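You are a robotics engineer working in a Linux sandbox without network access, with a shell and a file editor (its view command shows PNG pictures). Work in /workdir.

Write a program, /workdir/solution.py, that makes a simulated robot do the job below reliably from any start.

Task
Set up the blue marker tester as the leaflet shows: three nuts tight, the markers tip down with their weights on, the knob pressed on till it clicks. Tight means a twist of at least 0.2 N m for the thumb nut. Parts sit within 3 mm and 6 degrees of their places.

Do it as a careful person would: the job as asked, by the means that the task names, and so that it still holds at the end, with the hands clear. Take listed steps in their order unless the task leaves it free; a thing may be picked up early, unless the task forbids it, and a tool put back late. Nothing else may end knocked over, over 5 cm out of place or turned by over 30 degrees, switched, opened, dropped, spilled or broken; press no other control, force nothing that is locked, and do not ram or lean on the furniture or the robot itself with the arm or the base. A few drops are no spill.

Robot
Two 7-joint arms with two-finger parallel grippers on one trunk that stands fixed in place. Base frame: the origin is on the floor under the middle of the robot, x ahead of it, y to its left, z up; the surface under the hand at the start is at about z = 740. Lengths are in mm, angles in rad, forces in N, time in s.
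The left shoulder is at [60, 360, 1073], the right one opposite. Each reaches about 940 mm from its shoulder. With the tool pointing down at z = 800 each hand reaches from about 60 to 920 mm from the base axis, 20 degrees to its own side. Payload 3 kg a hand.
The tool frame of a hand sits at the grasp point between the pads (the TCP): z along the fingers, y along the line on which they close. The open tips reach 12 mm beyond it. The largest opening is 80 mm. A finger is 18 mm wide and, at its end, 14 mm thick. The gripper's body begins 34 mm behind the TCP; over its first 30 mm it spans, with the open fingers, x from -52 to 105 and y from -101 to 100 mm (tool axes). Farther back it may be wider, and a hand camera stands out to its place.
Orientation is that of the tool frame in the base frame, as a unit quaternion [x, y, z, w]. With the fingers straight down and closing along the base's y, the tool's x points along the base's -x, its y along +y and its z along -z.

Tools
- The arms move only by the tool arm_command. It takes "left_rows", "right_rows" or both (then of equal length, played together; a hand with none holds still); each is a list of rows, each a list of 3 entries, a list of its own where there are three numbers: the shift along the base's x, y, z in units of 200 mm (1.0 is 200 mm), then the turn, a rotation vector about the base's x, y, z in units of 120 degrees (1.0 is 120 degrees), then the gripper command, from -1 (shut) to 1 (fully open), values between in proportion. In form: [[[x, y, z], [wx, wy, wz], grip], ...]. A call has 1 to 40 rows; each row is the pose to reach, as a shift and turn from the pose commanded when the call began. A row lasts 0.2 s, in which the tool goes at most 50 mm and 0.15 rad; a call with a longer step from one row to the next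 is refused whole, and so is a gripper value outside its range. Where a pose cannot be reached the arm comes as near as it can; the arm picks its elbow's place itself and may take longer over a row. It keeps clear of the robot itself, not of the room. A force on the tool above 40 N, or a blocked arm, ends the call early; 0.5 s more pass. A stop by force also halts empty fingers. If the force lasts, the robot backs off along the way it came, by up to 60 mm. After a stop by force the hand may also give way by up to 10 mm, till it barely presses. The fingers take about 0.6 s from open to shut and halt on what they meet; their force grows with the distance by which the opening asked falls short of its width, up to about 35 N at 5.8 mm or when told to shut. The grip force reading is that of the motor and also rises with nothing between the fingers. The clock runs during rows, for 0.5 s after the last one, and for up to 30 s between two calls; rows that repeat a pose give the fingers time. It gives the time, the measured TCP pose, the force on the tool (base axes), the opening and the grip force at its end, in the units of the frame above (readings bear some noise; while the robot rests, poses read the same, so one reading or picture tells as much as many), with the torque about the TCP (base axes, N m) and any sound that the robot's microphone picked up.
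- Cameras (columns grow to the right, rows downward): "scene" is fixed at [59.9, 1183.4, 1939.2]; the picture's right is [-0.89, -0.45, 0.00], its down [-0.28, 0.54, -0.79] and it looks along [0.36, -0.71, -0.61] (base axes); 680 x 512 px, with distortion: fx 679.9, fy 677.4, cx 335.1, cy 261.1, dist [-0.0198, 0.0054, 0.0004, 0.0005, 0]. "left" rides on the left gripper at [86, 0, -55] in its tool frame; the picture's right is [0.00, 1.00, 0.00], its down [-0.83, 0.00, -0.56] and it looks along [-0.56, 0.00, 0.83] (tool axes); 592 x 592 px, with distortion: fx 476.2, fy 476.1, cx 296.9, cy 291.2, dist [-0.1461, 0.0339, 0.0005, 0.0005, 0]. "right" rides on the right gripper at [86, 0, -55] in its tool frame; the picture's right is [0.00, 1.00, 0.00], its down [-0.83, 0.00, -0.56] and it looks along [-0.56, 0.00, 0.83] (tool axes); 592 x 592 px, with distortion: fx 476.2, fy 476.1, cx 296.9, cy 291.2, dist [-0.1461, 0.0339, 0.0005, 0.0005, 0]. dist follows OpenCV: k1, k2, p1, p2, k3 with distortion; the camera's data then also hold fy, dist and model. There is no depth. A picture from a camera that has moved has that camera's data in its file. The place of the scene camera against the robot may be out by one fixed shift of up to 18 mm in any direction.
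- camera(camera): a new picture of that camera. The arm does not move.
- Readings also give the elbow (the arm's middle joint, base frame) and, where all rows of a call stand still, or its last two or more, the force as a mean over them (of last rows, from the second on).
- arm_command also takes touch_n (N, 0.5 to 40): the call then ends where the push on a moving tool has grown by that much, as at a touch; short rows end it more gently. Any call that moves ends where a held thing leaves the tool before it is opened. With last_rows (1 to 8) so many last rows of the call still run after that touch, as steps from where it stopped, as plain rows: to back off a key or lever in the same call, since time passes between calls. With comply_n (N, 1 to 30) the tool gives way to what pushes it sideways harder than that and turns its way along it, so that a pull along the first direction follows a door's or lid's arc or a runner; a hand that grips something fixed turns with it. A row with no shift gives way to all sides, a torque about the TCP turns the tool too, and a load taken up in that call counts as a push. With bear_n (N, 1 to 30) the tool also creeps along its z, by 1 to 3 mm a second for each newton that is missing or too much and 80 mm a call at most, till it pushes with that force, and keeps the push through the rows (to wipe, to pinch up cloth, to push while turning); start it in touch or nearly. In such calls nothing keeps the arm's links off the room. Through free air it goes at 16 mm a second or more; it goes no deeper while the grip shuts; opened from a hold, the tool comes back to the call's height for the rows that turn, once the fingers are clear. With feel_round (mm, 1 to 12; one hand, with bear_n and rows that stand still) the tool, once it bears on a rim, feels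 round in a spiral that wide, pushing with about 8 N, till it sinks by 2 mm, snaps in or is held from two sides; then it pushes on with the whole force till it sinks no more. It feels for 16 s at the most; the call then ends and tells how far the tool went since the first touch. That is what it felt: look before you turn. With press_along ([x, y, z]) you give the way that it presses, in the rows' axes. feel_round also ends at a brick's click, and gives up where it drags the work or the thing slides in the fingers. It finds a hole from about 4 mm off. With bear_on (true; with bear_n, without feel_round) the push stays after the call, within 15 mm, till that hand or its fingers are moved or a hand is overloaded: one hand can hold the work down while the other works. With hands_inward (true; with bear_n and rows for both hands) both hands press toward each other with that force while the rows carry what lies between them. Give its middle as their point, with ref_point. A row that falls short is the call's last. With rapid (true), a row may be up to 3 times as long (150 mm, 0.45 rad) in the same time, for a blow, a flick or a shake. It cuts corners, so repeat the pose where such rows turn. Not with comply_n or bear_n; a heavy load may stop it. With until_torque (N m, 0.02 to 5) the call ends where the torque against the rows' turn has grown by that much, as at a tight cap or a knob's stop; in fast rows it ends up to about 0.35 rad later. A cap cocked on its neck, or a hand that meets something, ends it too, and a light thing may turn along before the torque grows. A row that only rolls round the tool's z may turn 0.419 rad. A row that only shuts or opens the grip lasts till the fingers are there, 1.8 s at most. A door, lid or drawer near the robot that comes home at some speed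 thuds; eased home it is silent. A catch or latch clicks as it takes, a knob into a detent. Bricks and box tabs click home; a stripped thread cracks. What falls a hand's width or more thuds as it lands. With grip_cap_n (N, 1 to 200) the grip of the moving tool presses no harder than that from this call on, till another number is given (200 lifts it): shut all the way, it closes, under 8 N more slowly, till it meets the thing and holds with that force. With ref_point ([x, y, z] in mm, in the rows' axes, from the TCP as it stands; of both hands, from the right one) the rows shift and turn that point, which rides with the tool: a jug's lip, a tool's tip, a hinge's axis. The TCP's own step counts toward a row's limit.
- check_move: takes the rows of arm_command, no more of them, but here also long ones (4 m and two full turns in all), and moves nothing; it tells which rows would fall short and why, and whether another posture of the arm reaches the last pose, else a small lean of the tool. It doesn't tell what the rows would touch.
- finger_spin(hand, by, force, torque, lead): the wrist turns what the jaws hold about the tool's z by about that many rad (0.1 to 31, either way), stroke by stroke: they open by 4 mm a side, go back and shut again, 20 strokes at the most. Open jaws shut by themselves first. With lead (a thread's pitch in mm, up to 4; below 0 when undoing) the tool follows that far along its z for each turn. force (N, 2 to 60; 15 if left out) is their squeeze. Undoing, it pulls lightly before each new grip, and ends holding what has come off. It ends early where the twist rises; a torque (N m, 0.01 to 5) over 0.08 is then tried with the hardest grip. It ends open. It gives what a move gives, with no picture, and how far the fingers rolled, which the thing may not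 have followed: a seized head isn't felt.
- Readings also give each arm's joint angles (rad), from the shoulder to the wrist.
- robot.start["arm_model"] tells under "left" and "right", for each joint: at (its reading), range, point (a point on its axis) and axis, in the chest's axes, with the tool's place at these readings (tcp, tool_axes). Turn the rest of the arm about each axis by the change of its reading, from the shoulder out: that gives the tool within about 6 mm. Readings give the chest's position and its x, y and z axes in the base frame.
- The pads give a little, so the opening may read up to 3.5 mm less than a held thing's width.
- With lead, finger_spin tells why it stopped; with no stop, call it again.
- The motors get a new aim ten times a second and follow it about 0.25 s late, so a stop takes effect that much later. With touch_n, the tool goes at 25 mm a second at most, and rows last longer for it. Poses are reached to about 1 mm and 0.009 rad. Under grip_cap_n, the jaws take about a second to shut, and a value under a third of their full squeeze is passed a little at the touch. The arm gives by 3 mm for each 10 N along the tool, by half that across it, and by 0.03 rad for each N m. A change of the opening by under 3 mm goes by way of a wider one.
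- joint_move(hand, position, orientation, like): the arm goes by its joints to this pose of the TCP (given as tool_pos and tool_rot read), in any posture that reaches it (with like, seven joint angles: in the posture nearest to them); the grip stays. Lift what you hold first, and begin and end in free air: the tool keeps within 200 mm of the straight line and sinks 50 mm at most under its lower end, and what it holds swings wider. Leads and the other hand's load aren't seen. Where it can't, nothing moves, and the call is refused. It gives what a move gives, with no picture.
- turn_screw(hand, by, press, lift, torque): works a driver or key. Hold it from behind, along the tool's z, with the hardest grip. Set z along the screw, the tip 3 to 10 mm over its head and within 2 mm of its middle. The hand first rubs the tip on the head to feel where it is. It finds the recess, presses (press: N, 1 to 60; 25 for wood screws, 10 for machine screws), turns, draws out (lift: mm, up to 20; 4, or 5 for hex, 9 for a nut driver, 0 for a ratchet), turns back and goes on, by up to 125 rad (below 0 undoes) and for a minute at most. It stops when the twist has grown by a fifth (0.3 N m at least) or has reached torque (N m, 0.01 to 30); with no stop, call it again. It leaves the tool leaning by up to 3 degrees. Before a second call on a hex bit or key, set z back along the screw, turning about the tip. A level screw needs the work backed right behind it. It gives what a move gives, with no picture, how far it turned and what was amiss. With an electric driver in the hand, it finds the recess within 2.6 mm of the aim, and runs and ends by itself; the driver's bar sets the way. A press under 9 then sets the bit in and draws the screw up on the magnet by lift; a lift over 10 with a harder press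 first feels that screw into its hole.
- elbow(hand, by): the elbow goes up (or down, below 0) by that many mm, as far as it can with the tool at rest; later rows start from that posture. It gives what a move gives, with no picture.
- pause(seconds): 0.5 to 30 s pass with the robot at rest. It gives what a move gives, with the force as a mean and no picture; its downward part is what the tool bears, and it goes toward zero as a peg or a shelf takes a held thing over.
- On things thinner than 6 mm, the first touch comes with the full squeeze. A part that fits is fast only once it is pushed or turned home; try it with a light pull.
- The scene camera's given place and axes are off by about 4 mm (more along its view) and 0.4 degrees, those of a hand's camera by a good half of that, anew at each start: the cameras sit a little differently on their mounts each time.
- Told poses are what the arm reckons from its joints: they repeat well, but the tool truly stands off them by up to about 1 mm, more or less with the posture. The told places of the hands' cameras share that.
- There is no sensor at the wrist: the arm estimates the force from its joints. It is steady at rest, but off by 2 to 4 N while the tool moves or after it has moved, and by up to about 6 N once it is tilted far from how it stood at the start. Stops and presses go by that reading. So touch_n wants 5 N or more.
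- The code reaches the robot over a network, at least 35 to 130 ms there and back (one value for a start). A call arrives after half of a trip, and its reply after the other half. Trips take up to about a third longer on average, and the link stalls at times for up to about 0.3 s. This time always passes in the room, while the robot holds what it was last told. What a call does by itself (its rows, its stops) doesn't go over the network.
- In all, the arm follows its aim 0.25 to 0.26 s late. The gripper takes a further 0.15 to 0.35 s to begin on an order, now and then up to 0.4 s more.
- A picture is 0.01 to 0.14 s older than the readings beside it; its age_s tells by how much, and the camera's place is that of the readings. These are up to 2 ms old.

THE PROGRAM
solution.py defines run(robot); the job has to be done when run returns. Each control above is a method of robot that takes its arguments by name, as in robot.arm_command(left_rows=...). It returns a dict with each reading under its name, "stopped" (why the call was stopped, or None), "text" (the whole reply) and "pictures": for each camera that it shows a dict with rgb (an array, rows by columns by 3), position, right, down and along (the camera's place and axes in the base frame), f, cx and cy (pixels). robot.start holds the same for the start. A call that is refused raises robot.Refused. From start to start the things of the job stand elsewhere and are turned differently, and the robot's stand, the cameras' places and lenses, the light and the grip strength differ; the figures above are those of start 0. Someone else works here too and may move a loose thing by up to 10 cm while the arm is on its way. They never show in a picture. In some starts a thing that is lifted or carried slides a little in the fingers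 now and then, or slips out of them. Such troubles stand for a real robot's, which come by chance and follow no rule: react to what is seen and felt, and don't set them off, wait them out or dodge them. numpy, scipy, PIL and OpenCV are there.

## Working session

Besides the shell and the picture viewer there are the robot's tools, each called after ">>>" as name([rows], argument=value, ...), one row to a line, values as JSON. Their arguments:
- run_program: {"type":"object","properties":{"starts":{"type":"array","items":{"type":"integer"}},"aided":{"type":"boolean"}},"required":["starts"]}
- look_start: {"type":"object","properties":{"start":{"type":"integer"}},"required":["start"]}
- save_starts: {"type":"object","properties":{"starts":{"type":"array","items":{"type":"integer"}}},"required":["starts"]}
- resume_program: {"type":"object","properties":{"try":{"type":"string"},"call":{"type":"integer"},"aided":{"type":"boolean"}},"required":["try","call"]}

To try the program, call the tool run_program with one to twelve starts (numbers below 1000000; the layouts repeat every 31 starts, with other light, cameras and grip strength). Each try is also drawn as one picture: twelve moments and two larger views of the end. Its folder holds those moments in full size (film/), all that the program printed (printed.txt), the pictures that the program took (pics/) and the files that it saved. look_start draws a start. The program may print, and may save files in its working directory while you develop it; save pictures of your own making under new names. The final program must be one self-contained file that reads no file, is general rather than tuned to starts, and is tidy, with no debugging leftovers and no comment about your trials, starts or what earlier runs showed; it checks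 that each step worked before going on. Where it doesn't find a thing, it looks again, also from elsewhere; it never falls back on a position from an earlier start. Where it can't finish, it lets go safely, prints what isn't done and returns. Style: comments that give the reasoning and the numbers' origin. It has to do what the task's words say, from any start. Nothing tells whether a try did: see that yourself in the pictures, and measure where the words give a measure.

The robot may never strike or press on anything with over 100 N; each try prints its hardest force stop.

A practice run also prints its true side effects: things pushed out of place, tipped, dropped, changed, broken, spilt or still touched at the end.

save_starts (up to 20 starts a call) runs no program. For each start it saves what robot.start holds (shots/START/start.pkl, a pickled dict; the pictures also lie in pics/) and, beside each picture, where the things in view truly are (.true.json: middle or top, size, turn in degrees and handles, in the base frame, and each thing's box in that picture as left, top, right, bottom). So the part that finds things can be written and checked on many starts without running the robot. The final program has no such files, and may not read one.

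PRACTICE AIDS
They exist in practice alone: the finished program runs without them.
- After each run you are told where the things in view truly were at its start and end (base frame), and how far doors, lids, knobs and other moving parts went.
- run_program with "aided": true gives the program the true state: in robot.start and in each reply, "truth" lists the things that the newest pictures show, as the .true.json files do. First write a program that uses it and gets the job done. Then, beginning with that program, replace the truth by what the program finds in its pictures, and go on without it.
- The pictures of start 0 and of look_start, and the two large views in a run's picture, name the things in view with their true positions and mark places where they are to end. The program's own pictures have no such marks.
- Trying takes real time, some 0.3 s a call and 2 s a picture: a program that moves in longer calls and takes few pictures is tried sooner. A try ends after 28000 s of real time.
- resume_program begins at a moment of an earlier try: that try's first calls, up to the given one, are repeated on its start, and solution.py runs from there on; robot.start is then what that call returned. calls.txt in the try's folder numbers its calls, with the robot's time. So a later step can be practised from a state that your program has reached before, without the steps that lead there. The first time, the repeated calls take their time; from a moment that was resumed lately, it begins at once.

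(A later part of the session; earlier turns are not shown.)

```bash
cd /workdir && cat src/s3_kit.py; cat foot.py
```

```text
# ---------------------------------------------------------------- the kit

# All sizes are in mm, measured on the kit with the hand cameras. A part's origin is its middle, and
# its z points up once it is fitted.
TABLE = 740.0


@dataclass(eq=False)
class Kind:
    name: str
    shape: Shape
    count: int = 1
    tone: str = 'grey'
    width: float = 0       # across the place where it is gripped
    zone: tuple = (0, 0)   # the heights between which it can be gripped
    lean: float = 20       # degrees by which the hand may lean while it is fitted
    turned: bool = True    # the same from all sides
    two_ended: bool = False

    def bottom(self):
        return self.shape.skin(4)[:, 2].min()

    def top(self):
        return self.shape.skin(4)[:, 2].max()

    def size(self):
        return np.linalg.norm(self.shape.skin(4), axis=1).max()


def pin(radius, low, high, x=0, y=0, chamfer=0):
    top = [(radius, high - chamfer), (radius - chamfer, high)] if chamfer else [(radius, high)]
    return Lathe([(0, low), (radius, low), *top, (0, high)], at=(x, y, 0))


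def hole(radius, low, high, x=0, y=0):
    return Lathe([(0, low), (radius, low), (radius, high), (0, high)], at=(x, y, 0), cut=True)


# Places on the tester, from the middle of its top; x points away from the robot, y to the left.
SPINDLE, SHAFT = (0, 0), (-58, -82)
STUDS = (42, 88), (42, -88)
GUIDES = (42, 40), (42, 0), (42, -40)
SPINDLE_TOP, SHAFT_TOP, STUD_TOP = 40, 10, 90
TESTER = Kind('tester', Shape(
    Box((-79.7, -109.7, -40), (79.7, 109.7, 0), 1.4), pin(4, 0, SPINDLE_TOP, chamfer=1), pin(3, 0, SHAFT_TOP, *SHAFT),
    *(pin(4, 0, STUD_TOP, *stud, chamfer=1) for stud in STUDS),
    *(Box((80, y - 13, -40), (98, y + 13, -36)) for y in (-65, 65)),
    *(pin(5, -36, -32, 90, y) for y in (-65, 65)), step=4), tone='blue', turned=False)

# The parts board with its pegs and the marker rack, from the middle of its top.
PILLAR_PEGS = [(50, y) for y in (-46, 0, 46)]
RACK_HOLES = [(100, y) for y in (-46, 0, 46)]
BOARD = Kind('board', Shape(
    Box((-125, -70, -10), (125, 70, 0)), Box((82, -70, 0), (118, 70, 48)),
    *(pin(radius, 0, 6, x, y) for x, radius in ((-100, 3.5), (-50, 7), (0, 7), (50, 3.5)) for y in (-46, 0, 46)),
    *(hole(9.5, 8, 48, *at) for at in RACK_HOLES), step=4), turned=False)

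KNOB = Kind('knob', Shape(Lathe([(3, -9), (12.4, -9), (12.4, -5.9), (10.3, -5), (10.4, 7.3), (8.9, 9), (0, 9)])),
            tone='red', width=22, zone=(-5, 8), lean=15)
RING = Kind('ring', Shape(Lathe([(4.5, -4.3), (5.2, -5), (13.75, -5), (13.75, 5), (5.2, 5), (4.5, 4.3)])),
            tone='brown', width=27.5, zone=(-5, 5), lean=15, two_ended=True)
DISC_FACE = -4.4
DISC = Kind('disc', Shape(Lathe([(4.5, -10), (66.1, -10), (66.1, DISC_FACE), (15.8, DISC_FACE), (15.8, 10), (5.2, 10),
                                 (4.5, 9)]), step=3), width=31.4, zone=(-4, 10))
NUT = Kind('nut', Shape(Lathe([(4.3, -7.5), (8, -7.5), (8, -3.5), (13.2, -3.5), (13.2, 7.5), (5.1, 7.5), (4.3, 6.7)])),
           count=3, tone='yellow', width=26.4, zone=(-3.5, 7.5), lean=15)
PILLAR = Kind('pillar', Shape(Lathe([(4.6, -35), (8.8, -35), (8.8, 35), (4.8, 35)])),
              count=2, width=17.8, zone=(-35, 35), lean=48, two_ended=True)
BAR = Kind('bar', Shape(Box((-18, -104, -5), (18, 104, 5), 0.5), *(hole(5.2, -5, 5, 0, y) for y in (-88, 88)),
                        *(hole(12, -5, 5, 0, y) for y in (-40, 0, 40)), step=3),
           width=36, zone=(-5, 5), lean=15, turned=False, two_ended=True)
BUSH = Kind('bush', Shape(Lathe([(8.4, -15), (11.2, -15), (11.2, 0.9), (13.9, 0.9), (13.9, 14.7), (10.1, 14.9), (8.4, 12.8)])),
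            count=3, width=27.8, zone=(1, 15), lean=25)
MARKER = Kind('marker', Shape(Lathe([(0, -66), (0.8, -66), (2.2, -64), (2.2, -60), (2.9, -60), (5.1, -52), (5.3, -40), (7.7, -37),
                                     (7.75, -6.3), (7.75, 34), (7.7, 64), (6.7, 66), (0, 66)])),
              count=3, width=15.8, zone=(-37, 64), lean=48)
WEIGHT = Kind('weight', Shape(Lathe([(0, 0), (8.4, 0), (8.4, -12.8), (9.6, -14), (12.4, -14), (13, -13.4), (13, 13),
                                     (12.05, 14), (0, 14)])),
              count=3, width=26, zone=(-4, 13), lean=25)
SMALL_KINDS = KNOB, RING, NUT, BUSH, WEIGHT
PITCH = 1.25  # of the M8 threads

# Bush, marker and weight each have some play, so a loaded marker leans till all of it is used up. The weight
# then stands LEAN mm off the middle of the guide, and more by LEVER for each mm that the tip is off the other way.
LEAN, LEVER = 2.8, 0.74


@dataclass(eq=False)
class Step:
    title: str
    kind: Kind
    at: tuple          # where on the tester
    seat: float        # the height of the part's middle over the tester's top, once it is home
    mouth: float       # the height of the top of what it goes onto or into
    mate: Kind = TESTER
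    colour: str = ''
    thing: object = None  # the part, once it is home
    failures: int = 0

    @property
    def depth(self):
        """From where the part meets its mate to where it is home."""
        return self.mouth - self.seat - self.kind.bottom

    @property
    def left_over(self):
        """What remains of that after a push: a nut goes 3 mm onto its thread, and is turned the rest."""
        return self.depth - 3 if self.kind is NUT else 0

    def undo(self):
        self.thing.fitted, self.thing = False, None


def leaflet():
    """The leaflet's steps 2 to 10. It asks for the markers black, blue, red from the left."""
    hands, thirds = ('left', 'right'), ('left', 'middle', 'right')
    return [Step('the knob', KNOB, SHAFT, 9, SHAFT_TOP),
            Step('the thrust ring', RING, SPINDLE, 5, SPINDLE_TOP),
            Step('the disc', DISC, SPINDLE, 20, SPINDLE_TOP),
            Step('the nut on the spindle', NUT, SPINDLE, 37.5, SPINDLE_TOP),
            *(Step(f'the {name} pillar', PILLAR, at, 35, STUD_TOP) for name, at in zip(hands, STUDS)),
            Step('the bar', BAR, GUIDES[1], 75, STUD_TOP),
            *(Step(f'the {name} nut', NUT, at, 87.5, STUD_TOP) for name, at in zip(hands, STUDS)),
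            *(Step(f'the {name} bush', BUSH, at, 79, 80, BAR) for name, at in zip(thirds, GUIDES)),
            *(Step(f'the {colour} marker', MARKER, at, 82, 94, BUSH, colour) for colour, at in zip(('black', 'blue', 'red'), GUIDES)),
            *(Step(f'the {name} weight', WEIGHT, at, 148, 148, MARKER) for name, at in zip(thirds, GUIDES))]


# ---------------------------------------------------------------- the hand

# The hand camera's place on the hand, from the robot's description.
NOMINAL_MOUNT = Pose([86, 0, -55], np.array([[0, 1, 0], unit([-0.8277, 0, -0.5613]), unit([-0.5613, 0, 0.8277])]).T)


def finger_hulls(opening):
    """Corner points round each finger, in the tool frame."""
    sections = (9.2, 0, 14, 10), (9.2, 0, 15, -8), (11, 2, 28, -24), (13, 2, 30, -38)
    return [np.array([(x, side * (opening / 2 + y), z) for half, inner, outer, z in sections
                      for x in (-half, half) for y in (inner, outer)]) for side in (1, -1)]


class FingerLines:
    """The edges of the finger tips that the hand's own camera sees well."""
    cut = False

    def __init__(self, opening):
        self.lines = [np.array(ends) * [1, side, 1] + [0, side * opening / 2, 0] for side in (1, -1) for ends in (
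            [(9.12, 0.5, 9.16), (9.12, 8, 9.16)], [(9.12, 9.07, -4.6), (9.12, 9.07, 8.4)],
            [(9.12, 13.88, -4), (9.12, 13.88, 8.4)], [(-8.9, 1, -5.5), (-8.9, 7, -5.5)],
            [(-7, 8.28, -5.6), (7, 8.28, -5.6)])]

    def holds(self, points):
        return np.zeros(points.shape[:-1], bool)

    def edges(self, eye, step):
        return np.concatenate([line(start, end, step) for start, end in self.lines])


def true_mount(pictures, opening):
    """Each camera sits a few mm off its nominal place, too much for these fits. Where the fingers
    show in its pictures tells by how much."""
    views = [View(picture, NOMINAL_MOUNT) for picture in pictures]
    fingers = Shape(FingerLines(opening), step=1.0)
    starts = [Pose(shift) for shift in itertools.product(np.arange(-7.5, 8, 2.5), repeat=3)]
    rough = max((fit(fingers, start, views[:1], [3, 3, 3, 0.2, 0.02, 0.2], (8, 5, 3)) for start in starts),
                key=lambda found: found[1])[0]
    pose, score = fit(fingers, Pose(rough.p), views, [3, 3, 3, 0.2, 0.02, 0.2])
    return pose.inverse() @ NOMINAL_MOUNT, score


# ================================================================ DEV FOOTER
import pickle, time, traceback
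np.set_printoptions(precision=1, suppress=True, linewidth=220)
LOG = open('log.txt', 'w')
SHOTS, STATE = [], dict(truth=None, job=None, calls=0, tag='', pics=0)
TRUE = {'ring': 'thrust ring', 'nut': 'thumb nut', 'bush': 'guide bush', 'weight': 'load weight', 'knob': 'knob', 'disc': 'test disc',
        'bar': 'bridge bar', 'marker': 'test marker', 'pillar': 'pillar', 'board': 'board', 'tester': 'tester'}
def log(*a):
    job = STATE['job']
    print(f"[{job.hands.readings['time'] if job else 0:6.1f} c{STATE['calls']}]", *a, file=LOG, flush=True)
def fp(p): return 'None' if p is None else f'{p.p} T{p.tilt:.1f}'
def vs_truth(kind, pose):
    ts = [t for t in STATE['truth'] or [] if TRUE[kind.name] in t['name']]
    if pose is None or not ts: return ''
    t = min(ts, key=lambda t: np.linalg.norm(pose.p - t['centre']))
    return f" err {pose.p - t['centre']} trueT{t['tilt']}" if np.linalg.norm(pose.p - t['centre']) < 30 else ' (no truth)'
class Spy:
    def __init__(s, robot): s.r, s.start, s.Refused = robot, robot.start, robot.Refused
    def camera(s, **k):
        r = s.r.camera(**k); STATE['calls'] += 1; STATE['truth'] = r.get('truth'); return r
    def __getattr__(s, name):
        def call(**k):
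            STATE['calls'] += 1
            r = getattr(s.r, name)(**k)
            h = 'left' if 'left_rows' in k or k.get('hand') == 'left' else 'right'
            extra = [l[:160] for l in r['text'].split('\n') if not l.startswith(('left_', 'right_', 'chest', 'time', 'right joints', 'left joints', 'truth', 'stopped in', 'stops so'))]
            opts = {a: b for a, b in k.items() if 'rows' not in a}
            print(f"      . {r['time']} c{STATE['calls']} {h[0]} n{len(k.get(h + '_rows', []))} {opts or ''} p{r[h + '_tool_pos']} F{r[h + '_contact_force']} T{r[h + '_torque']} w{r[h + '_grip_width']} g{r[h + '_finger_force']:.0f} e{r[h + '_elbow'][2]:.0f}",
                  (r['stopped'] or '')[:110], extra or '', file=LOG, flush=True)
            return r
        return call
def wrap(owner, name, after=None, before=None):
    get = (lambda: owner[name]) if isinstance(owner, dict) else (lambda: getattr(owner, name))
    f = get()
    def g(*a, **k):
        if before: before(*a, **k)
        t = time.process_time(); r = f(*a, **k)
        if after: log(f'{name}:', after(r, *a, **k), f'({time.process_time() - t:.1f}s)')
        return r
    owner.__setitem__(name, g) if isinstance(owner, dict) else setattr(owner, name, g)
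def pack(things): return [(t.kind.name, t.pose.p, t.pose.R, t.colour, t.lodged, t.fitted) for t in things]
def keep(r, arm):
    job = STATE['job']
    SHOTS.append(dict(hand=arm.side, pic={**r[0], 'rgb': cv2.imencode('.png', r[0]['rgb'])[1]}, tool=(r[1].p, r[1].R), width=r[2], truth=STATE['truth'], call=STATE['calls'],
                      things=pack(job.scene.things), held=arm.thing and (job.scene.things.index(arm.thing), arm.held.p, arm.held.R),
                      step=job.steps.index(job.undone[0]) if job.undone else 18))
    return f'#{len(SHOTS) - 1}'
def plan_text(p): return 'None' if not p else f'{p.side} price {p.price:.1f} pitch {p.grasp.pitch} at {p.grasp.tool.p} open {p.opening:.0f} pick {p.pick.p} lean {180 - p.pick.tilt:.0f} yaw {p.pick.yaw + 180:.0f} place {p.place.p} lean {180 - p.place.tilt:.0f} yaw {p.place.yaw + 180:.0f}'
wrap(Arm, 'picture', keep)
wrap(Scene, 'take_stock', lambda r, s, v: ''.join(f'\n    {t.colour}{t.kind.name} {fp(t.pose)}' for t in s.things if not t.fitted or t is s.tester) + f'\n    missing {[k.name for k in s.missing(*MOVABLE)]}')
wrap(Scene, 'urgent', lambda r, s, st: [f'{t.kind.name} {fp(t.pose)}' for t in r])
wrap(Scene, 'refit', lambda r, s, t, v: f'{t.kind.name} {fp(r[0])} score {r[1]:.2f}')
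wrap(Scene, "drift", lambda r, s, *a, **k: f'{r(s.tester.pose.p) - s.tester.pose.p} yaw {r.yaw:.2f}')
wrap(Scene, 'sight', lambda r, s, st, *a: f'goal {r[0].p} mouth {r[1]}')
wrap(Arm, 'look_past_load', lambda r, a: f'held {a.held.p} load {fp(a.load)}' + vs_truth(a.thing.kind, a.load), lambda a: log('   before: held', a.held.p, fp(a.load)))
wrap(Rake, 'plan', lambda r, k: r and f'{fp(r[0])} -> {fp(r[1])} part to {r[2]}')
wrap(Job, 'rake', None, lambda j, t, m, p: print('RAKE', t.kind.name, t.pose.p))
wrap(Job, 'examine', lambda r, j, a, t, *x, **k: f'{t.kind.name} was {fp(t.pose)} seen {fp(r)}' + vs_truth(t.kind, r))
wrap(Job, 'take', None, lambda j, t, p, **k: log('TAKE', t.colour + t.kind.name, fp(t.pose), plan_text(p)))
def gauged(r, j):
    T = j.scene.tester.pose; f = lambda p, g: '%+.1f %+.1f' % tuple((p - T([*g, 0]))[:2]); S = j.steps
    print('G c', f(S[6].thing.pose.p, GUIDES[1]), *[f'| t {f(m.thing.pose([0, 0, -66]), m.at)}' + (f' w {f(w.thing.pose.p, w.at)} ={np.linalg.norm(w.thing.pose.p - j.scene.goal(w).p):.1f}' if w.thing else '') for m, w in zip(S[-6:-3], S[-3:])])
wrap(Job, 'gauge', gauged)
wrap(Scene, 'gauge', lambda r, s, v: f'{len(v)} views, unseen {[t.kind.name for t in r]}')
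wrap(Job, 'levering', lambda r, j, s: np.round(r, 2).tolist())
wrap(Job, 'set_aside', None, lambda j, t, p: log('ASIDE', t.kind.name))
wrap(Job, 'perform', None, lambda j, s, **k: log('STEP', s.title))
wrap(Job, 'short', lambda r, j, a, s, h: f'{r} {a.pose.p - h.p}')
wrap(globals(), 'plan_strokes', lambda r, *a: f'{r[0]} {fp(r[1])} {r[2]}')
wrap(globals(), 'true_mount', lambda r, *a: f'{r[0].p} {r[1]:.2f}')
_init = Job.__init__
def _new(j, robot): _init(j, robot); STATE['job'] = j
Job.__init__ = _new
_print, _run = print, run
def print(*a, **k):
    if 'file' in k: return _print(*a, **k)
    log('PRINT', *a)
    if not str(a[0]).startswith('Fitted'): _print(f"t{STATE['job'].hands.readings['time']:.0f} c{STATE['calls']}", *[str(x)[:200] for x in a])
def run(robot):
    try:
        _run(Spy(robot))
    except Exception:
        _print(traceback.format_exc()[-1500:]); log(traceback.format_exc())
    job = STATE['job']
    pickle.dump(dict(shots=SHOTS, ground=cv2.imencode('.png', (job.scene.ground - TABLE).astype(np.uint16))[1],
                     cams={s: (a.mount.p, a.mount.R, a.cast) for s, a in job.hands.arms.items() if a.mount}), open('shots.pkl', 'wb'))
```

```bash
cd /workdir && cat runs/038_start9/printed.txt | cut -c1-220 | head -40; grep -n "STEP the left weight" runs/038_start9/log.txt | head; 
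```

```text
t191 c94 Looking again: the disc slipped out of the right hand.
t246 c120 Looking again: the disc is not where it was.
t1034 c455 G c +0.1 -0.1 | t -0.4 -0.7 | t -0.4 -0.9 | t -0.8 -0.8
t1139 c522 G c +0.1 -0.0 | t -0.1 -0.3 w -2.5 -1.4 =2.9 | t -0.2 +1.3 w -1.1 -3.4 =3.6 | t +0.5 +2.2 w -3.5 -5.0 =6.1
t1192 c562 Looking again: the weight is not where it was.
t1215 c581 Looking again: no weight is to be seen.
t1256 c601 Looking again: no weight is to be seen.
t1298 c621 Looking again: no weight is to be seen.
t1340 c641 Looking again: no weight is to be seen.
t1382 c661 Looking again: no way to get at the weight.
t1424 c681 Looking again: no weight is to be seen.
t1465 c701 Looking again: no weight is to be seen.
t1488 c703 Not done: the middle weight.
772:[1021.1 c448] STEP the left weight
898:[1139.3 c522] STEP the left weight
```

```bash
cd /workdir && cat runs/038_start22/printed.txt | cut -c1-220 | head -40; grep -n "not where it was" runs/038_start22/log.txt | head
```

```text
t134 c63 RAKE bush [858.7  58.1 754.9]
t207 c92 RAKE bush [859.9 152.4 754.9]
t905 c354 Looking again: the nut slipped out of the right hand.
t1273 c517 Looking again: the marker is not where it was.
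t1296 c536 Looking again: no way to get at the marker.
t1357 c556 Looking again: no way to get at the marker.
t1400 c576 Looking again: no way to get at the marker.
t1444 c596 Looking again: no way to get at the marker.
t1482 c616 Looking again: no way to get at the marker.
t1520 c636 Looking again: no way to get at the marker.
t1558 c656 Looking again: no way to get at the marker.
t1577 c658 Not done: the black marker, the blue marker, the red marker, the left weight, the middle weight, the right weight.
833:[1272.8 c517] PRINT Looking again: the marker is not where it was.
```

```bash
cd /workdir && sed -n 772,960p runs/038_start9/log.txt | cut -c1-250 | grep -v "before: held"
```

```text
[1021.1 c448] STEP the left weight
      . 1025.2 c449 l n16  p[399.6, 480.9, 1060.1] F[0.1, -0.6, 0.5] T[0.15, -0.06, -0.05] w25.7 g0 e1338  
      . 1028.5 c450 r n13  p[692.4, -35.7, 982.2] F[-0.2, -1.0, 0.0] T[0.09, 0.2, -0.03] w79.7 g0 e1282  
[1028.5 c451] picture: #97 (0.0s)
      . 1031.0 c452 r n9  p[669.1, -89.6, 982.8] F[0.9, 0.3, 0.5] T[-0.02, 0.16, -0.1] w79.7 g0 e1321  
[1031.0 c453] picture: #98 (0.0s)
      . 1033.7 c454 r n9  p[692.9, -144.4, 982.6] F[0.0, 2.2, 0.8] T[-0.32, 0.05, -0.02] w79.7 g0 e1294  
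[1033.7 c455] picture: #99 (0.0s)
[1033.7 c455] drift: [ 0.4  0.2 -0.2] yaw -0.01 (0.4s)
[1033.7 c455] drift: [ 0.4  0.6 -0.1] yaw 0.04 (0.4s)
[1033.7 c455] drift: [0.4 0.1 0.1] yaw 0.01 (0.4s)
[1033.7 c455] gauge: 3 views, unseen [] (2.1s)
[1033.7 c455] PRINT G c +0.1 -0.1 | t -0.4 -0.7 | t -0.4 -0.9 | t -0.8 -0.8
[1033.7 c455] gauge: None (2.3s)
[1033.7 c455] TAKE weight [602.8   6.1 754. ] T0.0 right price 2.3 pitch 0 at [0.  0.  4.8] open 40 pick [602.8   6.1 758.8] lean 0 yaw 0 place [741.8 -49.7 932.8] lean 0 yaw 68
      . 1038.8 c456 r n9  p[598.3, 6.9, 818.7] F[0.0, -1.4, 0.0] T[0.1, 0.02, -0.02] w39.8 g0 e1239  
[1038.8 c457] picture: #100 (0.0s)
[1038.8 c457] examine: weight was [602.8   6.1 754. ] T0.0 seen [603.5   6.5 754. ] T0.0 err [0.5 0.5 0. ] trueT0 (0.2s)
      . 1041.4 c458 r n8  p[603.5, 5.9, 786.4] F[-0.8, -0.7, 1.2] T[-0.02, -0.15, -0.02] w39.8 g0 e1219  
      . 1043.8 c459 r n9  p[603.4, 6.2, 786.3] F[0.1, -0.2, 1.4] T[-0.04, 0.08, -0.15] w39.8 g0 e1218  
      . 1046.0 c460 r n8 {'touch_n': 8} p[604.0, 7.1, 759.6] F[0.1, -0.4, 1.6] T[0.05, 0.11, -0.15] w39.8 g0 e1202  
      . 1047.2 c461 r n1  p[603.9, 7.0, 759.5] F[-0.2, -1.1, 0.7] T[0.03, 0.1, -0.13] w25.4 g42 e1202  
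      . 1048.6 c462 r n4  p[603.9, 6.9, 777.7] F[0.3, 0.4, -1.8] T[-0.13, 0.21, -0.06] w25.4 g42 e1214  
      . 1053.2 c463 r n20  p[741.9, -49.7, 965.3] F[0.3, -0.7, -0.2] T[0.08, 0.27, 0.0] w25.4 g42 e1210  
[1053.2 c464] picture: #101 (0.0s)
[1053.2 c464] look_past_load: held [1. 0. 5.] load [741.5 -50.6 960.3] T1.1 err [-0.5  0.4  0.3] trueT1 (0.2s)
[1053.2 c464] drift: [-0.1  0.1 -0. ] yaw -0.01 (0.1s)
[1053.2 c464] sight: goal [741.7 -49.6 928. ] mouth [741.6 -50.3 928. ] (0.1s)
      . 1054.8 c465 r n3  p[741.7, -49.4, 950.9] F[0.1, -0.9, -0.8] T[0.11, 0.02, -0.06] w25.4 g42 e1206  
      . 1056.3 c466 r n5 {'touch_n': 8} p[742.0, -48.9, 936.0] F[0.1, -0.6, -0.1] T[0.08, 0.07, -0.09] w25.4 g42 e1199  
[1056.3 c466] levering: [[0.25, -0.05, 1.2], [1.94, -2.34, 1.2], [0.25, -0.05, 1.2], [-2.05, -1.16, 1.2]] (0.0s)
      . 1057.3 c467 r n2 {'touch_n': 8} p[742.6, -48.6, 935.0] F[0.0, -0.1, 0.1] T[0.06, 0.01, -0.13] w25.4 g42 e1199  
      . 1058.3 c468 r n2 {'touch_n': 8} p[743.3, -50.8, 933.2] F[-0.3, 0.4, -0.5] T[0.01, -0.02, -0.13] w25.4 g42 e1199  
      . 1059.3 c469 r n2 {'touch_n': 8} p[743.0, -49.3, 934.7] F[-0.1, -0.6, -1.0] T[0.13, 0.01, -0.13] w25.4 g42 e1198  
      . 1060.3 c470 r n2 {'touch_n': 8} p[739.6, -49.7, 933.8] F[-0.3, -0.1, -0.6] T[-0.02, 0.04, -0.15] w25.4 g42 e1202  
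[1060.3 c470] short: False [-2.5 -0.9  0.8] (0.0s)
[1060.3 c470] short: False [-2.5 -0.9  0.8] (0.0s)
      . 1062.0 c471 r n1  p[739.8, -49.8, 934.2] F[-0.1, 0.3, 0.2] T[-0.07, 0.06, -0.16] w36.5 g0 e1202  
      . 1063.3 c472 r n4  p[739.6, -50.0, 954.1] F[-0.2, 0.4, -1.1] T[-0.1, 0.18, -0.21] w36.5 g0 e1209  
      . 1065.4 c473 r n7  p[739.6, -53.8, 992.9] F[-0.3, -0.7, -0.2] T[-0.07, 0.16, -0.12] w36.5 g0 e1223  
[1065.4 c474] picture: #102 (0.0s)
[1065.4 c474] refit: weight [739.3 -50.8 928. ] T0.8 score 0.73 (0.0s)
[1065.4 c474] examine: weight was [741.8 -49.7 928. ] T0.0 seen [739.3 -50.8 928. ] T0.8 err [-0.7  0.2 -0. ] trueT1 (0.1s)
[1065.4 c474] PRINT Fitted the left weight.
[1065.4 c474] STEP the middle weight
[1065.4 c474] TAKE weight [857.4 173.1 754. ] T0.0 left price 3.6 pitch -10 at [ 0.   0.  17.4] open 40 pick [857.4 173.1 771.4] lean 10 yaw 337 place [741.8 -89.7 945.4] lean 10 yaw 300
      . 1069.2 c475 r n14  p[400.4, -480.3, 1059.5] F[0.7, -0.3, 1.5] T[0.03, 0.35, -0.04] w36.5 g0 e1309  
      . 1072.9 c476 l n15  p[858.2, 173.2, 832.7] F[1.1, 0.3, -1.1] T[0.04, 0.03, -0.11] w39.6 g0 e1105  
[1072.9 c477] picture: #103 (0.0s)
[1072.9 c477] examine: weight was [857.4 173.1 754. ] T0.0 seen [858.1 172.7 754. ] T0.0 err [ 0.1 -0.3  0. ] trueT0 (0.3s)
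      . 1074.2 c478 l n2  p[857.6, 172.7, 799.1] F[0.1, 0.2, -1.6] T[-0.01, -0.12, -0.1] w39.6 g0 e1085  
      . 1075.2 c479 l n2  p[858.6, 172.9, 799.2] F[-0.2, 0.8, -1.0] T[-0.01, -0.19, -0.07] w39.6 g0 e1084  
      . 1077.5 c480 l n8 {'touch_n': 8} p[858.0, 172.4, 771.6] F[1.0, 0.4, -0.7] T[0.03, 0.07, 0.05] w39.6 g0 e1065  
      . 1078.6 c481 l n1  p[858.1, 172.4, 771.8] F[1.2, 0.6, -0.3] T[0.04, 0.04, 0.05] w25.0 g42 e1065  
      . 1080.0 c482 l n4  p[857.8, 172.4, 789.3] F[-0.3, -0.8, -2.1] T[0.14, -0.21, 0.02] w25.0 g42 e1078  
      . 1084.3 c483 l n18  p[742.0, -89.7, 978.3] F[0.4, -0.6, -1.8] T[0.08, 0.05, -0.05] w25.0 g42 e1168  
[1084.3 c484] picture: #104 (0.0s)
[1084.3 c484] look_past_load: held [ 3.5 -0.  16.8] load [741.8 -89.3 961.1] T0.4 err [-0.2 -0.3  0.1] trueT0 (0.2s)
[1084.3 c484] drift: [ 0.2 -1.   0.1] yaw -0.00 (0.1s)
[1084.3 c484] sight: goal [742.  -90.7 928.1] mouth [740.6 -89.  928.2] (0.1s)
      . 1085.8 c485 l n3  p[741.0, -89.3, 963.1] F[1.3, -1.2, -0.4] T[0.12, 0.05, -0.09] w25.0 g41 e1169  
      . 1087.4 c486 l n5 {'touch_n': 8} p[742.0, -90.8, 948.2] F[0.4, 1.0, -0.4] T[-0.07, -0.04, -0.13] w25.0 g42 e1165  
[1087.4 c486] levering: [[0.13, -0.05, 1.2], [2.11, -1.95, 1.2], [0.13, -0.05, 1.2], [-1.7, -1.83, 1.2]] (0.0s)
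      . 1088.4 c487 l n2 {'touch_n': 8} p[742.6, -91.4, 946.5] F[0.8, 1.0, -1.4] T[-0.04, -0.06, -0.16] w25.0 g42 e1163  
      . 1089.4 c488 l n2 {'touch_n': 8} p[743.7, -93.0, 946.1] F[0.3, 0.4, -0.9] T[0.06, -0.01, -0.19] w25.0 g42 e1156  
      . 1090.4 c489 l n2 {'touch_n': 8} p[742.8, -91.2, 947.0] F[-0.4, 0.8, -1.1] T[-0.03, -0.11, -0.21] w25.0 g42 e1163  
      . 1091.4 c490 l n2 {'touch_n': 8} p[740.5, -92.0, 946.2] F[0.3, 0.9, -1.5] T[0.01, -0.02, -0.14] w25.0 g42 e1165  
[1091.4 c490] short: False [-1.7 -1.   0.9] (0.0s)
[1091.4 c490] short: False [-1.7 -1.   0.9] (0.0s)
      . 1092.6 c491 l n1  p[740.4, -92.1, 946.5] F[0.8, 0.6, -0.2] T[-0.01, 0.06, -0.15] w36.0 g0 e1165  
      . 1094.0 c492 l n4  p[740.3, -92.3, 966.6] F[1.1, -0.2, -1.6] T[0.01, -0.03, -0.05] w36.0 g0 e1170  
      . 1095.5 c493 l n4  p[742.4, -89.6, 1007.1] F[-1.1, -0.2, -0.3] T[0.11, -0.15, -0.19] w36.0 g0 e1174  
[1095.5 c494] picture: #105 (0.0s)
[1095.5 c494] refit: weight [741.1 -93.  928. ] T1.9 score 0.62 (0.0s)
[1095.5 c494] examine: weight was [741.8 -89.7 928. ] T0.0 seen [741.1 -93.  928. ] T1.9 err [0.1 0.  0. ] trueT2 (0.1s)
[1095.5 c494] PRINT Fitted the middle weight.
[1095.5 c494] STEP the right weight
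[1095.5 c494] TAKE weight [757.3 251.  754. ] T0.0 left price 3.7 pitch -20 at [0.  0.  7.2] open 40 pick [757.3 251.  761.2] lean 20 yaw 308 place [ 741.8 -129.7  935.2] lean 20 yaw 278
      . 1099.5 c495 l n15  p[754.9, 254.1, 818.2] F[1.2, 0.2, 0.2] T[0.11, 0.06, -0.16] w39.8 g0 e1192  
[1099.5 c496] picture: #106 (0.0s)
[1099.5 c496] examine: weight was [757.3 251.  754. ] T0.0 seen [758.  250.3 754. ] T0.0 err [ 0.  -0.7  0. ] trueT0 (0.2s)
      . 1102.2 c497 l n9  p[757.7, 250.2, 788.5] F[-0.3, -1.5, -0.6] T[0.11, -0.16, -0.03] w39.8 g0 e1194  
      . 1103.2 c498 l n2  p[757.6, 250.2, 789.6] F[-0.5, -2.0, -0.6] T[0.16, -0.18, -0.07] w39.8 g0 e1192  
      . 1105.4 c499 l n8 {'touch_n': 8} p[758.1, 250.5, 761.2] F[-0.3, -0.5, -1.3] T[0.02, -0.2, -0.01] w39.8 g0 e1167  
      . 1106.6 c500 l n1  p[758.1, 250.5, 761.3] F[-0.1, -0.6, -1.2] T[0.04, -0.2, 0.01] w25.4 g42 e1167  
      . 1108.0 c501 l n4  p[758.1, 250.6, 779.4] F[0.7, -1.2, -2.9] T[0.06, -0.15, -0.22] w25.4 g42 e1177  
      . 1113.1 c502 l n22  p[741.6, -130.2, 967.4] F[0.1, -0.7, -2.0] T[0.05, -0.08, -0.16] w25.4 g42 e1140  
[1113.1 c503] picture: #107 (0.0s)
[1113.1 c503] look_past_load: held [ 3.3 -0.   6. ] load [ 741.4 -129.2  960.6] T0.1 err [-0.6 -0.2  0.6] trueT0 (0.2s)
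[1113.1 c503] drift: [ 0.1 -1.1  0.1] yaw 0.04 (0.1s)
[1113.1 c503] sight: goal [ 741.9 -130.8  928.1] mouth [ 741.4 -130.3  928.2] (0.1s)
      . 1114.8 c504 l n3  p[741.9, -130.9, 952.9] F[-1.1, -0.9, -3.1] T[0.14, -0.19, -0.06] w25.4 g42 e1136  
      . 1116.3 c505 l n5 {'touch_n': 8} p[742.1, -131.7, 937.4] F[-1.5, -0.3, -3.1] T[-0.06, -0.3, -0.14] w25.4 g42 e1129  
[1116.3 c505] levering: [[0.02, -0.05, 1.2], [-0.51, -2.26, 1.2], [0.02, -0.05, 1.2], [-2.07, -1.52, 1.2]] (0.0s)
      . 1117.3 c506 l n2 {'touch_n': 8} p[742.2, -131.7, 936.0] F[-0.8, -0.4, -3.0] T[-0.03, -0.19, -0.17] w25.4 g43 e1132  
      . 1118.3 c507 l n2 {'touch_n': 8} p[740.9, -134.6, 936.6] F[0.3, -0.7, -2.4] T[0.04, 0.03, -0.13] w25.4 g42 e1126  
      . 1119.3 c508 l n2 {'touch_n': 8} p[743.0, -131.6, 935.4] F[0.1, -0.6, -2.8] T[0.07, -0.11, -0.15] w25.4 g43 e1128  
      . 1120.3 c509 l n2 {'touch_n': 8} p[739.8, -133.3, 936.7] F[0.4, -1.1, -2.9] T[0.14, -0.01, -0.24] w25.4 g42 e1131  
[1120.3 c509] short: False [-2.3 -1.5  1.8] (0.0s)
[1120.3 c509] short: False [-2.3 -1.5  1.8] (0.0s)
      . 1121.9 c510 l n1  p[739.8, -133.2, 936.6] F[0.3, -0.8, -1.8] T[0.12, -0.04, -0.2] w36.5 g0 e1131  
      . 1123.3 c511 l n4  p[739.8, -133.2, 957.1] F[0.7, -0.6, -1.6] T[0.05, -0.15, -0.18] w36.5 g0 e1137  
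      . 1125.1 c512 l n6  p[676.9, -116.5, 1016.2] F[1.1, -1.2, -1.8] T[0.25, 0.14, -0.08] w36.5 g0 e1178  
[1125.1 c513] picture: #108 (0.0s)
[1125.1 c513] refit: weight [ 743.1 -131.9  928. ] T0.2 score 0.17 (0.0s)
      . 1126.7 c514 l n4  p[740.2, -116.7, 1004.6] F[-2.1, -0.6, -0.7] T[-0.04, -0.23, -0.15] w36.5 g0 e1162  
[1126.7 c515] picture: #109 (0.0s)
[1126.7 c515] refit: weight [ 738.5 -135.2  928. ] T2.5 score 0.56 (0.0s)
[1126.7 c515] examine: weight was [ 741.8 -129.7  928. ] T0.0 seen [ 738.5 -135.2  928. ] T2.5 err [-0.5 -0.2  1. ] trueT3 (0.2s)
[1126.7 c515] PRINT Fitted the right weight.
      . 1131.1 c516 l n17  p[399.6, 479.3, 1059.8] F[-0.3, -0.4, -0.6] T[0.02, -0.13, -0.07] w36.5 g0 e1327  
      . 1134.3 c517 r n13  p[691.8, -34.6, 981.8] F[-0.2, -1.5, 1.1] T[0.16, 0.15, -0.2] w79.9 g0 e1280  
[1134.3 c518] picture: #110 (0.0s)
      . 1136.8 c519 r n9  p[669.8, -90.5, 983.1] F[0.5, 0.0, 0.1] T[-0.05, 0.24, -0.17] w79.9 g0 e1333  
[1136.8 c520] picture: #111 (0.0s)
      . 1139.3 c521 r n9  p[692.3, -144.0, 982.5] F[-0.1, 0.1, -0.1] T[-0.15, 0.12, -0.15] w79.9 g0 e1328  
[1139.3 c522] picture: #112 (0.0s)
[1139.3 c522] drift: [ 0.4  0.3 -0.5] yaw 0.02 (0.4s)
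[1139.3 c522] drift: [ 0.5  0.4 -0.2] yaw 0.00 (0.4s)
[1139.3 c522] drift: [-0.2  0.3 -0.1] yaw 0.01 (0.4s)
[1139.3 c522] gauge: 3 views, unseen [] (2.7s)
[1139.3 c522] PRINT G c +0.1 -0.0 | t -0.1 -0.3 w -2.5 -1.4 =2.9 | t -0.2 +1.3 w -1.1 -3.4 =3.6 | t +0.5 +2.2 w -3.5 -5.0 =6.1
[1139.3 c522] gauge: None (2.9s)
[1139.3 c522] STEP the left weight
[1139.3 c522] TAKE weight [739.3 -51.1 927.9] T0.7 right price 2.5 pitch -6 at [0.  0.  9.7] open 40 pick [739.2 -51.1 937.5] lean 6 yaw 60 place [741.8 -49.7 937.7] lean 6 yaw 38
      . 1144.5 c523 r n5  p[737.5, -54.7, 992.0] F[-0.1, -1.0, 0.9] T[0.03, 0.16, -0.13] w40.1 g0 e1242  
[1144.5 c524] picture: #113 (0.0s)
[1144.5 c524] refit: weight [739.4 -51.  927.9] T0.8 score 0.69 (0.0s)
[1144.5 c524] examine: weight was [739.3 -51.1 927.9] T0.7 seen [739.4 -51.  927.9] T0.8 err [-0.6  0.  -0.1] trueT1 (0.1s)
      . 1146.2 c525 r n5  p[739.5, -51.0, 966.2] F[0.1, -1.0, 1.5] T[-0.04, 0.14, -0.08] w40.1 g0 e1249  
      . 1147.2 c526 r n2  p[739.0, -50.7, 965.4] F[0.2, -1.4, 1.0] T[0.04, 0.16, -0.13] w40.1 g0 e1248  
      . 1149.4 c527 r n8 {'touch_n': 8} p[739.1, -50.4, 937.9] F[-0.7, -0.8, 0.9] T[-0.06, 0.18, -0.14] w40.1 g0 e1235  
      . 1150.8 c528 r n1  p[739.1, -50.4, 937.8] F[-0.6, -1.0, 0.8] T[-0.05, 0.18, -0.15] w25.0 g42 e1235  
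      . 1152.2 c529 r n4  p[738.6, -50.3, 955.5] F[-0.2, 0.1, -1.2] T[-0.05, 0.17, -0.2] w25.0 g42 e1241  
      . 1154.6 c530 r n9  p[742.1, -49.4, 970.0] F[-0.3, -0.5, -0.2] T[0.1, 0.19, -0.07] w25.0 g42 e1238  
[1154.6 c531] picture: #114 (0.0s)
[1154.6 c531] look_past_load: held [ 1.5 -0.   9.5] load [741.7 -49.7 960.4] T0.0 err [-0.3  0.3  0.4] trueT1 (0.2s)
[1154.6 c531] drift: [ 0.4  0.3 -0.1] yaw 0.00 (0.1s)
[1154.6 c531] sight: goal [742.2 -49.4 927.9] mouth [739.8 -50.1 927.9] (0.1s)
      . 1156.3 c532 r n3  p[740.6, -49.7, 955.3] F[0.0, -1.2, 0.7] T[0.05, 0.25, -0.04] w25.0 g42 e1234  
      . 1157.9 c533 r n5 {'touch_n': 8} p[741.7, -49.1, 940.6] F[0.5, -0.2, 0.4] T[-0.01, 0.24, -0.08] w25.0 g42 e1227  
[1157.9 c533] levering: [[0.31, -0.05, 1.2], [3.7, -0.57, 1.2], [0.31, -0.05, 1.2], [-2.21, -0.43, 1.2]] (0.0s)
      . 1158.9 c534 r n2 {'touch_n': 8} p[743.1, -49.2, 939.0] F[-0.5, 0.4, -0.5] T[-0.12, 0.14, -0.1] w25.0 g41 e1226  
      . 1159.9 c535 r n2 {'touch_n': 8} p[746.3, -49.7, 939.0] F[-1.1, 0.1, -0.4] T[-0.06, 0.14, -0.1] w25.0 g42 e1223  
      . 1160.9 c536 r n2 {'touch_n': 8} p[743.5, -49.9, 938.4] F[0.0, -0.1, -0.7] T[0.0, 0.24, -0.08] w25.0 g42 e1225  
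      . 1161.9 c537 r n2 {'touch_n': 8} p[740.6, -49.3, 938.7] F[-0.2, -0.6, -0.3] T[-0.01, 0.13, -0.13] w25.0 g42 e1228  
[1161.9 c537] short: False [-2.  -0.2  1.2] (0.0s)
[1161.9 c537] short: False [-2.  -0.2  1.2] (0.0s)
      . 1163.1 c538 r n1  p[739.6, -48.4, 938.6] F[0.0, -0.3, 1.2] T[-0.02, 0.23, -0.08] w36.0 g0 e1228  
      . 1164.5 c539 r n4  p[740.1, -49.0, 958.4] F[-0.2, -0.4, -0.1] T[-0.21, 0.12, -0.12] w36.0 g0 e1237  
      . 1166.5 c540 r n7  p[738.5, -52.3, 993.4] F[0.9, -0.1, -0.2] T[-0.25, 0.17, -0.18] w36.0 g0 e1232  
[1166.5 c541] picture: #115 (0.0s)
[1166.5 c541] refit: weight [739.9 -48.7 928. ] T0.8 score 0.59 (0.0s)
[1166.5 c541] examine: weight was [741.8 -49.7 928. ] T0.0 seen [739.9 -48.7 928. ] T0.8 err [-0.1  0.3 -0. ] trueT1 (0.1s)
[1166.5 c541] PRINT Fitted the left weight.
[1166.5 c541] STEP the middle weight
[1166.5 c541] TAKE weight [740.7 -93.1 927.8] T2.2 right price 2.0 pitch 0 at [0.  0.  4.8] open 40 pick [740.7 -93.3 932.6] lean 2 yaw 90 place [741.8 -89.7 932.8] lean 0 yaw 75
      . 1169.3 c542 r n8  p[740.6, -97.6, 991.9] F[0.4, -0.4, 0.2] T[-0.08, 0.19, -0.08] w40.1 g0 e1255  
[1169.3 c543] picture: #116 (0.0s)
[1169.3 c543] refit: weight [740.9 -92.9 927.8] T1.3 score 0.71 (0.0s)
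[1169.3 c543] examine: weight was [740.7 -93.1 927.8] T2.2 seen [740.9 -92.9 927.8] T1.3 err [-0.1  0.1 -0.2] trueT2 (0.1s)
      . 1171.5 c544 r n7  p[740.4, -93.0, 960.9] F[0.5, -0.7, 1.2] T[0.15, 0.17, -0.07] w40.1 g0 e1247  
      . 1172.5 c545 r n2  p[740.3, -92.8, 960.8] F[0.5, -0.7, 1.2] T[0.13, 0.17, -0.08] w40.1 g0 e1247  
      . 1174.7 c546 r n8 {'touch_n': 8} p[741.6, -92.9, 932.3] F[-0.1, -0.9, 1.4] T[0.06, 0.2, -0.15] w40.1 g0 e1237  
      . 1175.9 c547 r n1  p[741.6, -92.9, 932.4] F[0.0, -0.7, 1.0] T[0.04, 0.18, -0.17] w25.4 g42 e1237  
      . 1177.3 c548 r n4  p[741.4, -93.1, 950.9] F[-0.5, -0.9, -1.4] T[0.04, 0.09, -0.22] w25.4 g42 e1243  
      . 1178.9 c549 r n5  p[742.3, -89.2, 964.8] F[0.1, -1.0, -1.6] T[0.15, 0.05, -0.02] w25.4 g42 e1239  
[1178.9 c550] picture: #117 (0.0s)
[1178.9 c550] look_past_load: held [ 0.4 -0.   4.1] load [742.2 -89.6 960.7] T0.5 err [0.2 0.4 0.7] trueT1 (0.2s)
[1178.9 c550] drift: [ 0.6  0.9 -0.1] yaw 0.02 (0.1s)
[1178.9 c550] sight: goal [742.4 -88.8 927.9] mouth [741.9 -92.6 927.9] (0.1s)
      . 1180.5 c551 r n3  p[742.0, -93.0, 948.9] F[0.5, 0.3, 0.2] T[-0.02, 0.15, 0.05] w25.4 g42 e1234  
      . 1182.1 c552 r n5 {'touch_n': 8} p[741.8, -88.0, 935.8] F[-0.7, 0.0, 1.3] T[0.02, -0.01, 0.03] w25.4 g42 e1228  
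[1182.1 c552] levering: [[0.15, -0.05, 1.2], [0.51, 2.15, 1.2], [0.15, -0.05, 1.2], [-0.92, 2.27, 1.2]] (0.0s)
      . 1183.1 c553 r n2 {'touch_n': 8} p[743.4, -88.1, 932.4] F[-1.2, -1.1, 2.0] T[0.1, 0.0, -0.02] w25.4 g42 e1225  
      . 1184.1 c554 r n2 {'touch_n': 8} p[742.3, -86.2, 933.3] F[-0.3, -0.6, -0.3] T[0.02, 0.18, 0.0] w25.4 g42 e1226  
      . 1185.1 c555 r n2 {'touch_n': 8} p[743.2, -88.7, 933.7] F[0.4, -0.6, -0.3] T[0.05, 0.37, -0.01] w25.4 g42 e1227  
      . 1186.1 c556 r n2 {'touch_n': 8} p[741.5, -85.7, 932.8] F[-0.1, -0.8, -0.4] T[0.11, 0.17, -0.11] w25.4 g42 e1226  
[1186.1 c556] short: False [-1.   2.7  0.8] (0.0s)
[1186.1 c556] short: False [-1.   2.7  0.8] (0.0s)
      . 1187.3 c557 r n1  p[741.6, -85.7, 933.0] F[0.2, -1.0, 0.2] T[0.14, 0.23, -0.14] w36.5 g0 e1227  
      . 1188.7 c558 r n4  p[741.2, -86.0, 953.2] F[0.5, -1.8, -1.0] T[0.22, 0.22, -0.03] w36.5 g0 e1236  
      . 1190.8 c559 r n7  p[740.7, -93.2, 993.0] F[-0.4, -1.5, 0.0] T[0.12, 0.05, 0.04] w36.5 g0 e1249  
[1190.8 c560] picture: #118 (0.0s)
```

```bash
cd /workdir && sed -n 795,850p runs/038_start22/log.txt | cut -c1-260
```

```text
[1230.4 c496] refit: marker [820.3 122.9 820. ] T6.0 score 0.30 (0.0s)
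[1230.4 c496] examine: marker was [820.  122.7 820. ] T4.2 seen [820.3 122.9 820. ] T6.0 err [ 0.3 -0.1  0. ] trueT5 (0.2s)
      . 1232.5 c497 l n7  p[823.4, 120.2, 886.0] F[0.0, -0.8, 0.3] T[0.11, -0.06, 0.04] w29.9 g0 e1136  
      . 1233.5 c498 l n2  p[824.1, 119.6, 884.9] F[-0.5, 0.4, 0.5] T[0.01, -0.1, 0.14] w29.9 g0 e1134  
      . 1235.7 c499 l n8 {'touch_n': 8} p[823.1, 120.2, 857.6] F[0.3, -1.2, -0.5] T[0.18, 0.02, 0.05] w29.9 g0 e1127  
      . 1237.0 c500 l n1  p[823.1, 120.2, 857.8] F[0.2, -1.8, -0.3] T[0.24, 0.0, 0.05] w15.0 g28 e1127  
      . 1238.3 c501 l n4  p[823.4, 120.6, 876.3] F[0.1, -0.8, -0.4] T[0.05, -0.08, 0.1] w15.0 g28 e1133  
      . 1243.2 c502 l n21  p[791.9, -49.4, 995.6] F[-1.0, -0.8, -1.3] T[-0.04, -0.29, 0.07] w15.0 g28 e1170  
[1243.2 c502]    before: held [ 9.7 -0.  36.7] [791.9 -49.4 957.6] T0.1
[1243.2 c503] picture: #98 (0.0s)
[1243.2 c503] look_past_load: held [10.   0.  36.8] load [791.7 -49.3 957.5] T0.1 err [ 0.7 -0.3  0.5] trueT10 (0.2s)
[1243.2 c503] drift: [ 0.6 -0.5  0.1] yaw -0.00 (0.1s)
[1243.2 c503] sight: goal [792.1 -49.8 862.1] mouth [792.5 -50.2 874. ] (0.1s)
      . 1244.7 c504 l n3  p[792.6, -50.2, 982.6] F[-1.0, -1.5, -1.3] T[0.14, -0.33, 0.06] w15.0 g27 e1166  
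      . 1246.1 c505 l n17 {'touch_n': 8} p[792.8, -50.4, 977.3] F[-1.2, -0.3, 0.5] T[0.04, -0.32, 0.16] w15.0 g28 e1166 stopped in row 4 (left hand): the force on the tool changed by as much as was asked; the commanded pose now li 
[1246.1 c505] short: True [ 0.5 -0.5 77.1] (0.0s)
[1246.1 c505] short: True [ 0.5 -0.5 77.1] (0.0s)
      . 1247.5 c506 l n4  p[792.2, -50.8, 996.0] F[0.1, -1.6, -1.1] T[0.07, -0.28, 0.01] w15.0 g28 e1166  
[1247.5 c506]    before: held [10.   0.  36.8] [792.  -50.6 957.9] T0.2
[1247.5 c507] picture: #99 (0.0s)
[1247.5 c507] look_past_load: held [10.1  0.  36.8] load [791.9 -50.5 957.9] T0.2 err [-0.1  0.5  0.9] trueT10 (0.2s)
[1247.5 c507] drift: [ 0.8 -0.1 -0. ] yaw 0.06 (0.1s)
[1247.5 c507] sight: goal [792.3 -49.4 862. ] mouth [792.5 -49.8 873.9] (0.1s)
      . 1249.1 c508 l n3  p[793.2, -49.5, 981.8] F[-0.6, -1.5, -0.4] T[0.12, -0.28, 0.14] w15.0 g28 e1164  
      . 1250.5 c509 l n17 {'touch_n': 8} p[793.0, -49.9, 977.4] F[-1.0, -0.1, -0.9] T[0.08, -0.29, 0.12] w15.0 g28 e1165 stopped in row 4 (left hand): the force on the tool changed by as much as was asked; the commanded pose now li 
[1250.5 c509] short: True [ 0.5 -0.3 77.3] (0.0s)
      . 1263.5 c510 l n2 {'bear_n': 12, 'feel_round': 4, 'press_along': [0, 0, -1]} p[803.0, -56.8, 898.6] F[2.1, -2.8, 2.7] T[0.05, -0.23, 0.1] w14.6 g28 e1152  ['the left tool went since the first touch: [9.9, -6.9, -78.6]']
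      . 1264.4 c511 l n2 {'touch_n': 8} p[803.2, -57.1, 898.0] F[3.2, -3.2, 4.0] T[0.03, -0.26, 0.13] w14.6 g28 e1151  
[1264.4 c511] short: False [10.7 -7.5 -2.1] (0.0s)
      . 1266.8 c512 l n1  p[803.4, -57.3, 898.0] F[-1.5, -0.7, -1.4] T[0.13, -0.34, 0.16] w25.8 g0 e1151  
      . 1268.1 c513 l n4  p[802.2, -56.4, 914.1] F[0.0, -1.5, 0.5] T[0.21, -0.21, 0.04] w25.8 g0 e1160  
      . 1271.0 c514 l n11  p[747.9, -26.0, 986.4] F[-0.9, -1.0, -0.4] T[0.02, -0.06, 0.07] w25.8 g0 e1172  
[1271.0 c515] picture: #100 (0.0s)
[1271.0 c515] refit: marker [791.9 -49.2 864.5] T2.2 score 0.12 (0.0s)
      . 1272.8 c516 l n5  p[764.8, 78.1, 1079.9] F[-0.1, -1.6, -0.5] T[0.14, -0.1, 0.05] w25.8 g0 e1230  
[1272.8 c517] picture: #101 (0.0s)
[1272.8 c517] refit: marker [791.5 -49.5 865.6] T2.3 score 0.09 (0.0s)
[1272.8 c517] examine: marker was [791.6 -49.3 862. ] T0.0 seen None (0.2s)
[1272.8 c517] PRINT Looking again: the marker is not where it was.
      . 1277.2 c518 l n14  p[400.9, 479.7, 1059.4] F[0.6, -1.5, 0.2] T[0.03, -0.03, 0.05] w25.8 g0 e1379  
      . 1280.4 c519 l n13  p[564.1, 360.4, 1061.1] F[-1.7, -0.7, 0.0] T[0.06, -0.22, 0.11] w79.9 g0 e1382  
[1280.4 c520] picture: #102 (0.0s)
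[1280.4 c521] picture: #103 (0.0s)
      . 1282.5 c522 l n7  p[564.6, 160.4, 1061.3] F[-1.1, -1.2, 0.5] T[0.09, -0.08, 0.07] w79.9 g0 e1368  
[1282.5 c523] picture: #104 (0.0s)
[1282.5 c524] picture: #105 (0.0s)
      . 1284.8 c525 l n7  p[729.3, 137.1, 1064.2] F[0.2, -0.6, 0.6] T[-0.04, 0.11, 0.05] w79.9 g0 e1229  
[1284.8 c526] picture: #106 (0.0s)
[1284.8 c527] picture: #107 (0.0s)
      . 1287.2 c528 l n8  p[761.9, 361.2, 1065.1] F[0.5, -0.3, 0.4] T[0.06, -0.07, 0.12] w79.9 g0 e1231  
[1287.2 c529] picture: #108 (0.0s)
[1287.2 c530] picture: #109 (0.0s)
      . 1294.2 c531 l n31  p[839.5, 340.0, 1045.8] F[-1.3, -0.9, -0.1] T[-0.04, -0.25, 0.08] w79.9 g0 e1267  
[1294.2 c532] picture: #110 (0.0s)
[1294.2 c533] picture: #111 (0.0s)
      . 1296.4 c534 l n7  p[839.1, 132.0, 1046.8] F[-0.9, 0.0, -0.3] T[-0.18, -0.33, 0.16] w79.9 g0 e1248  
```

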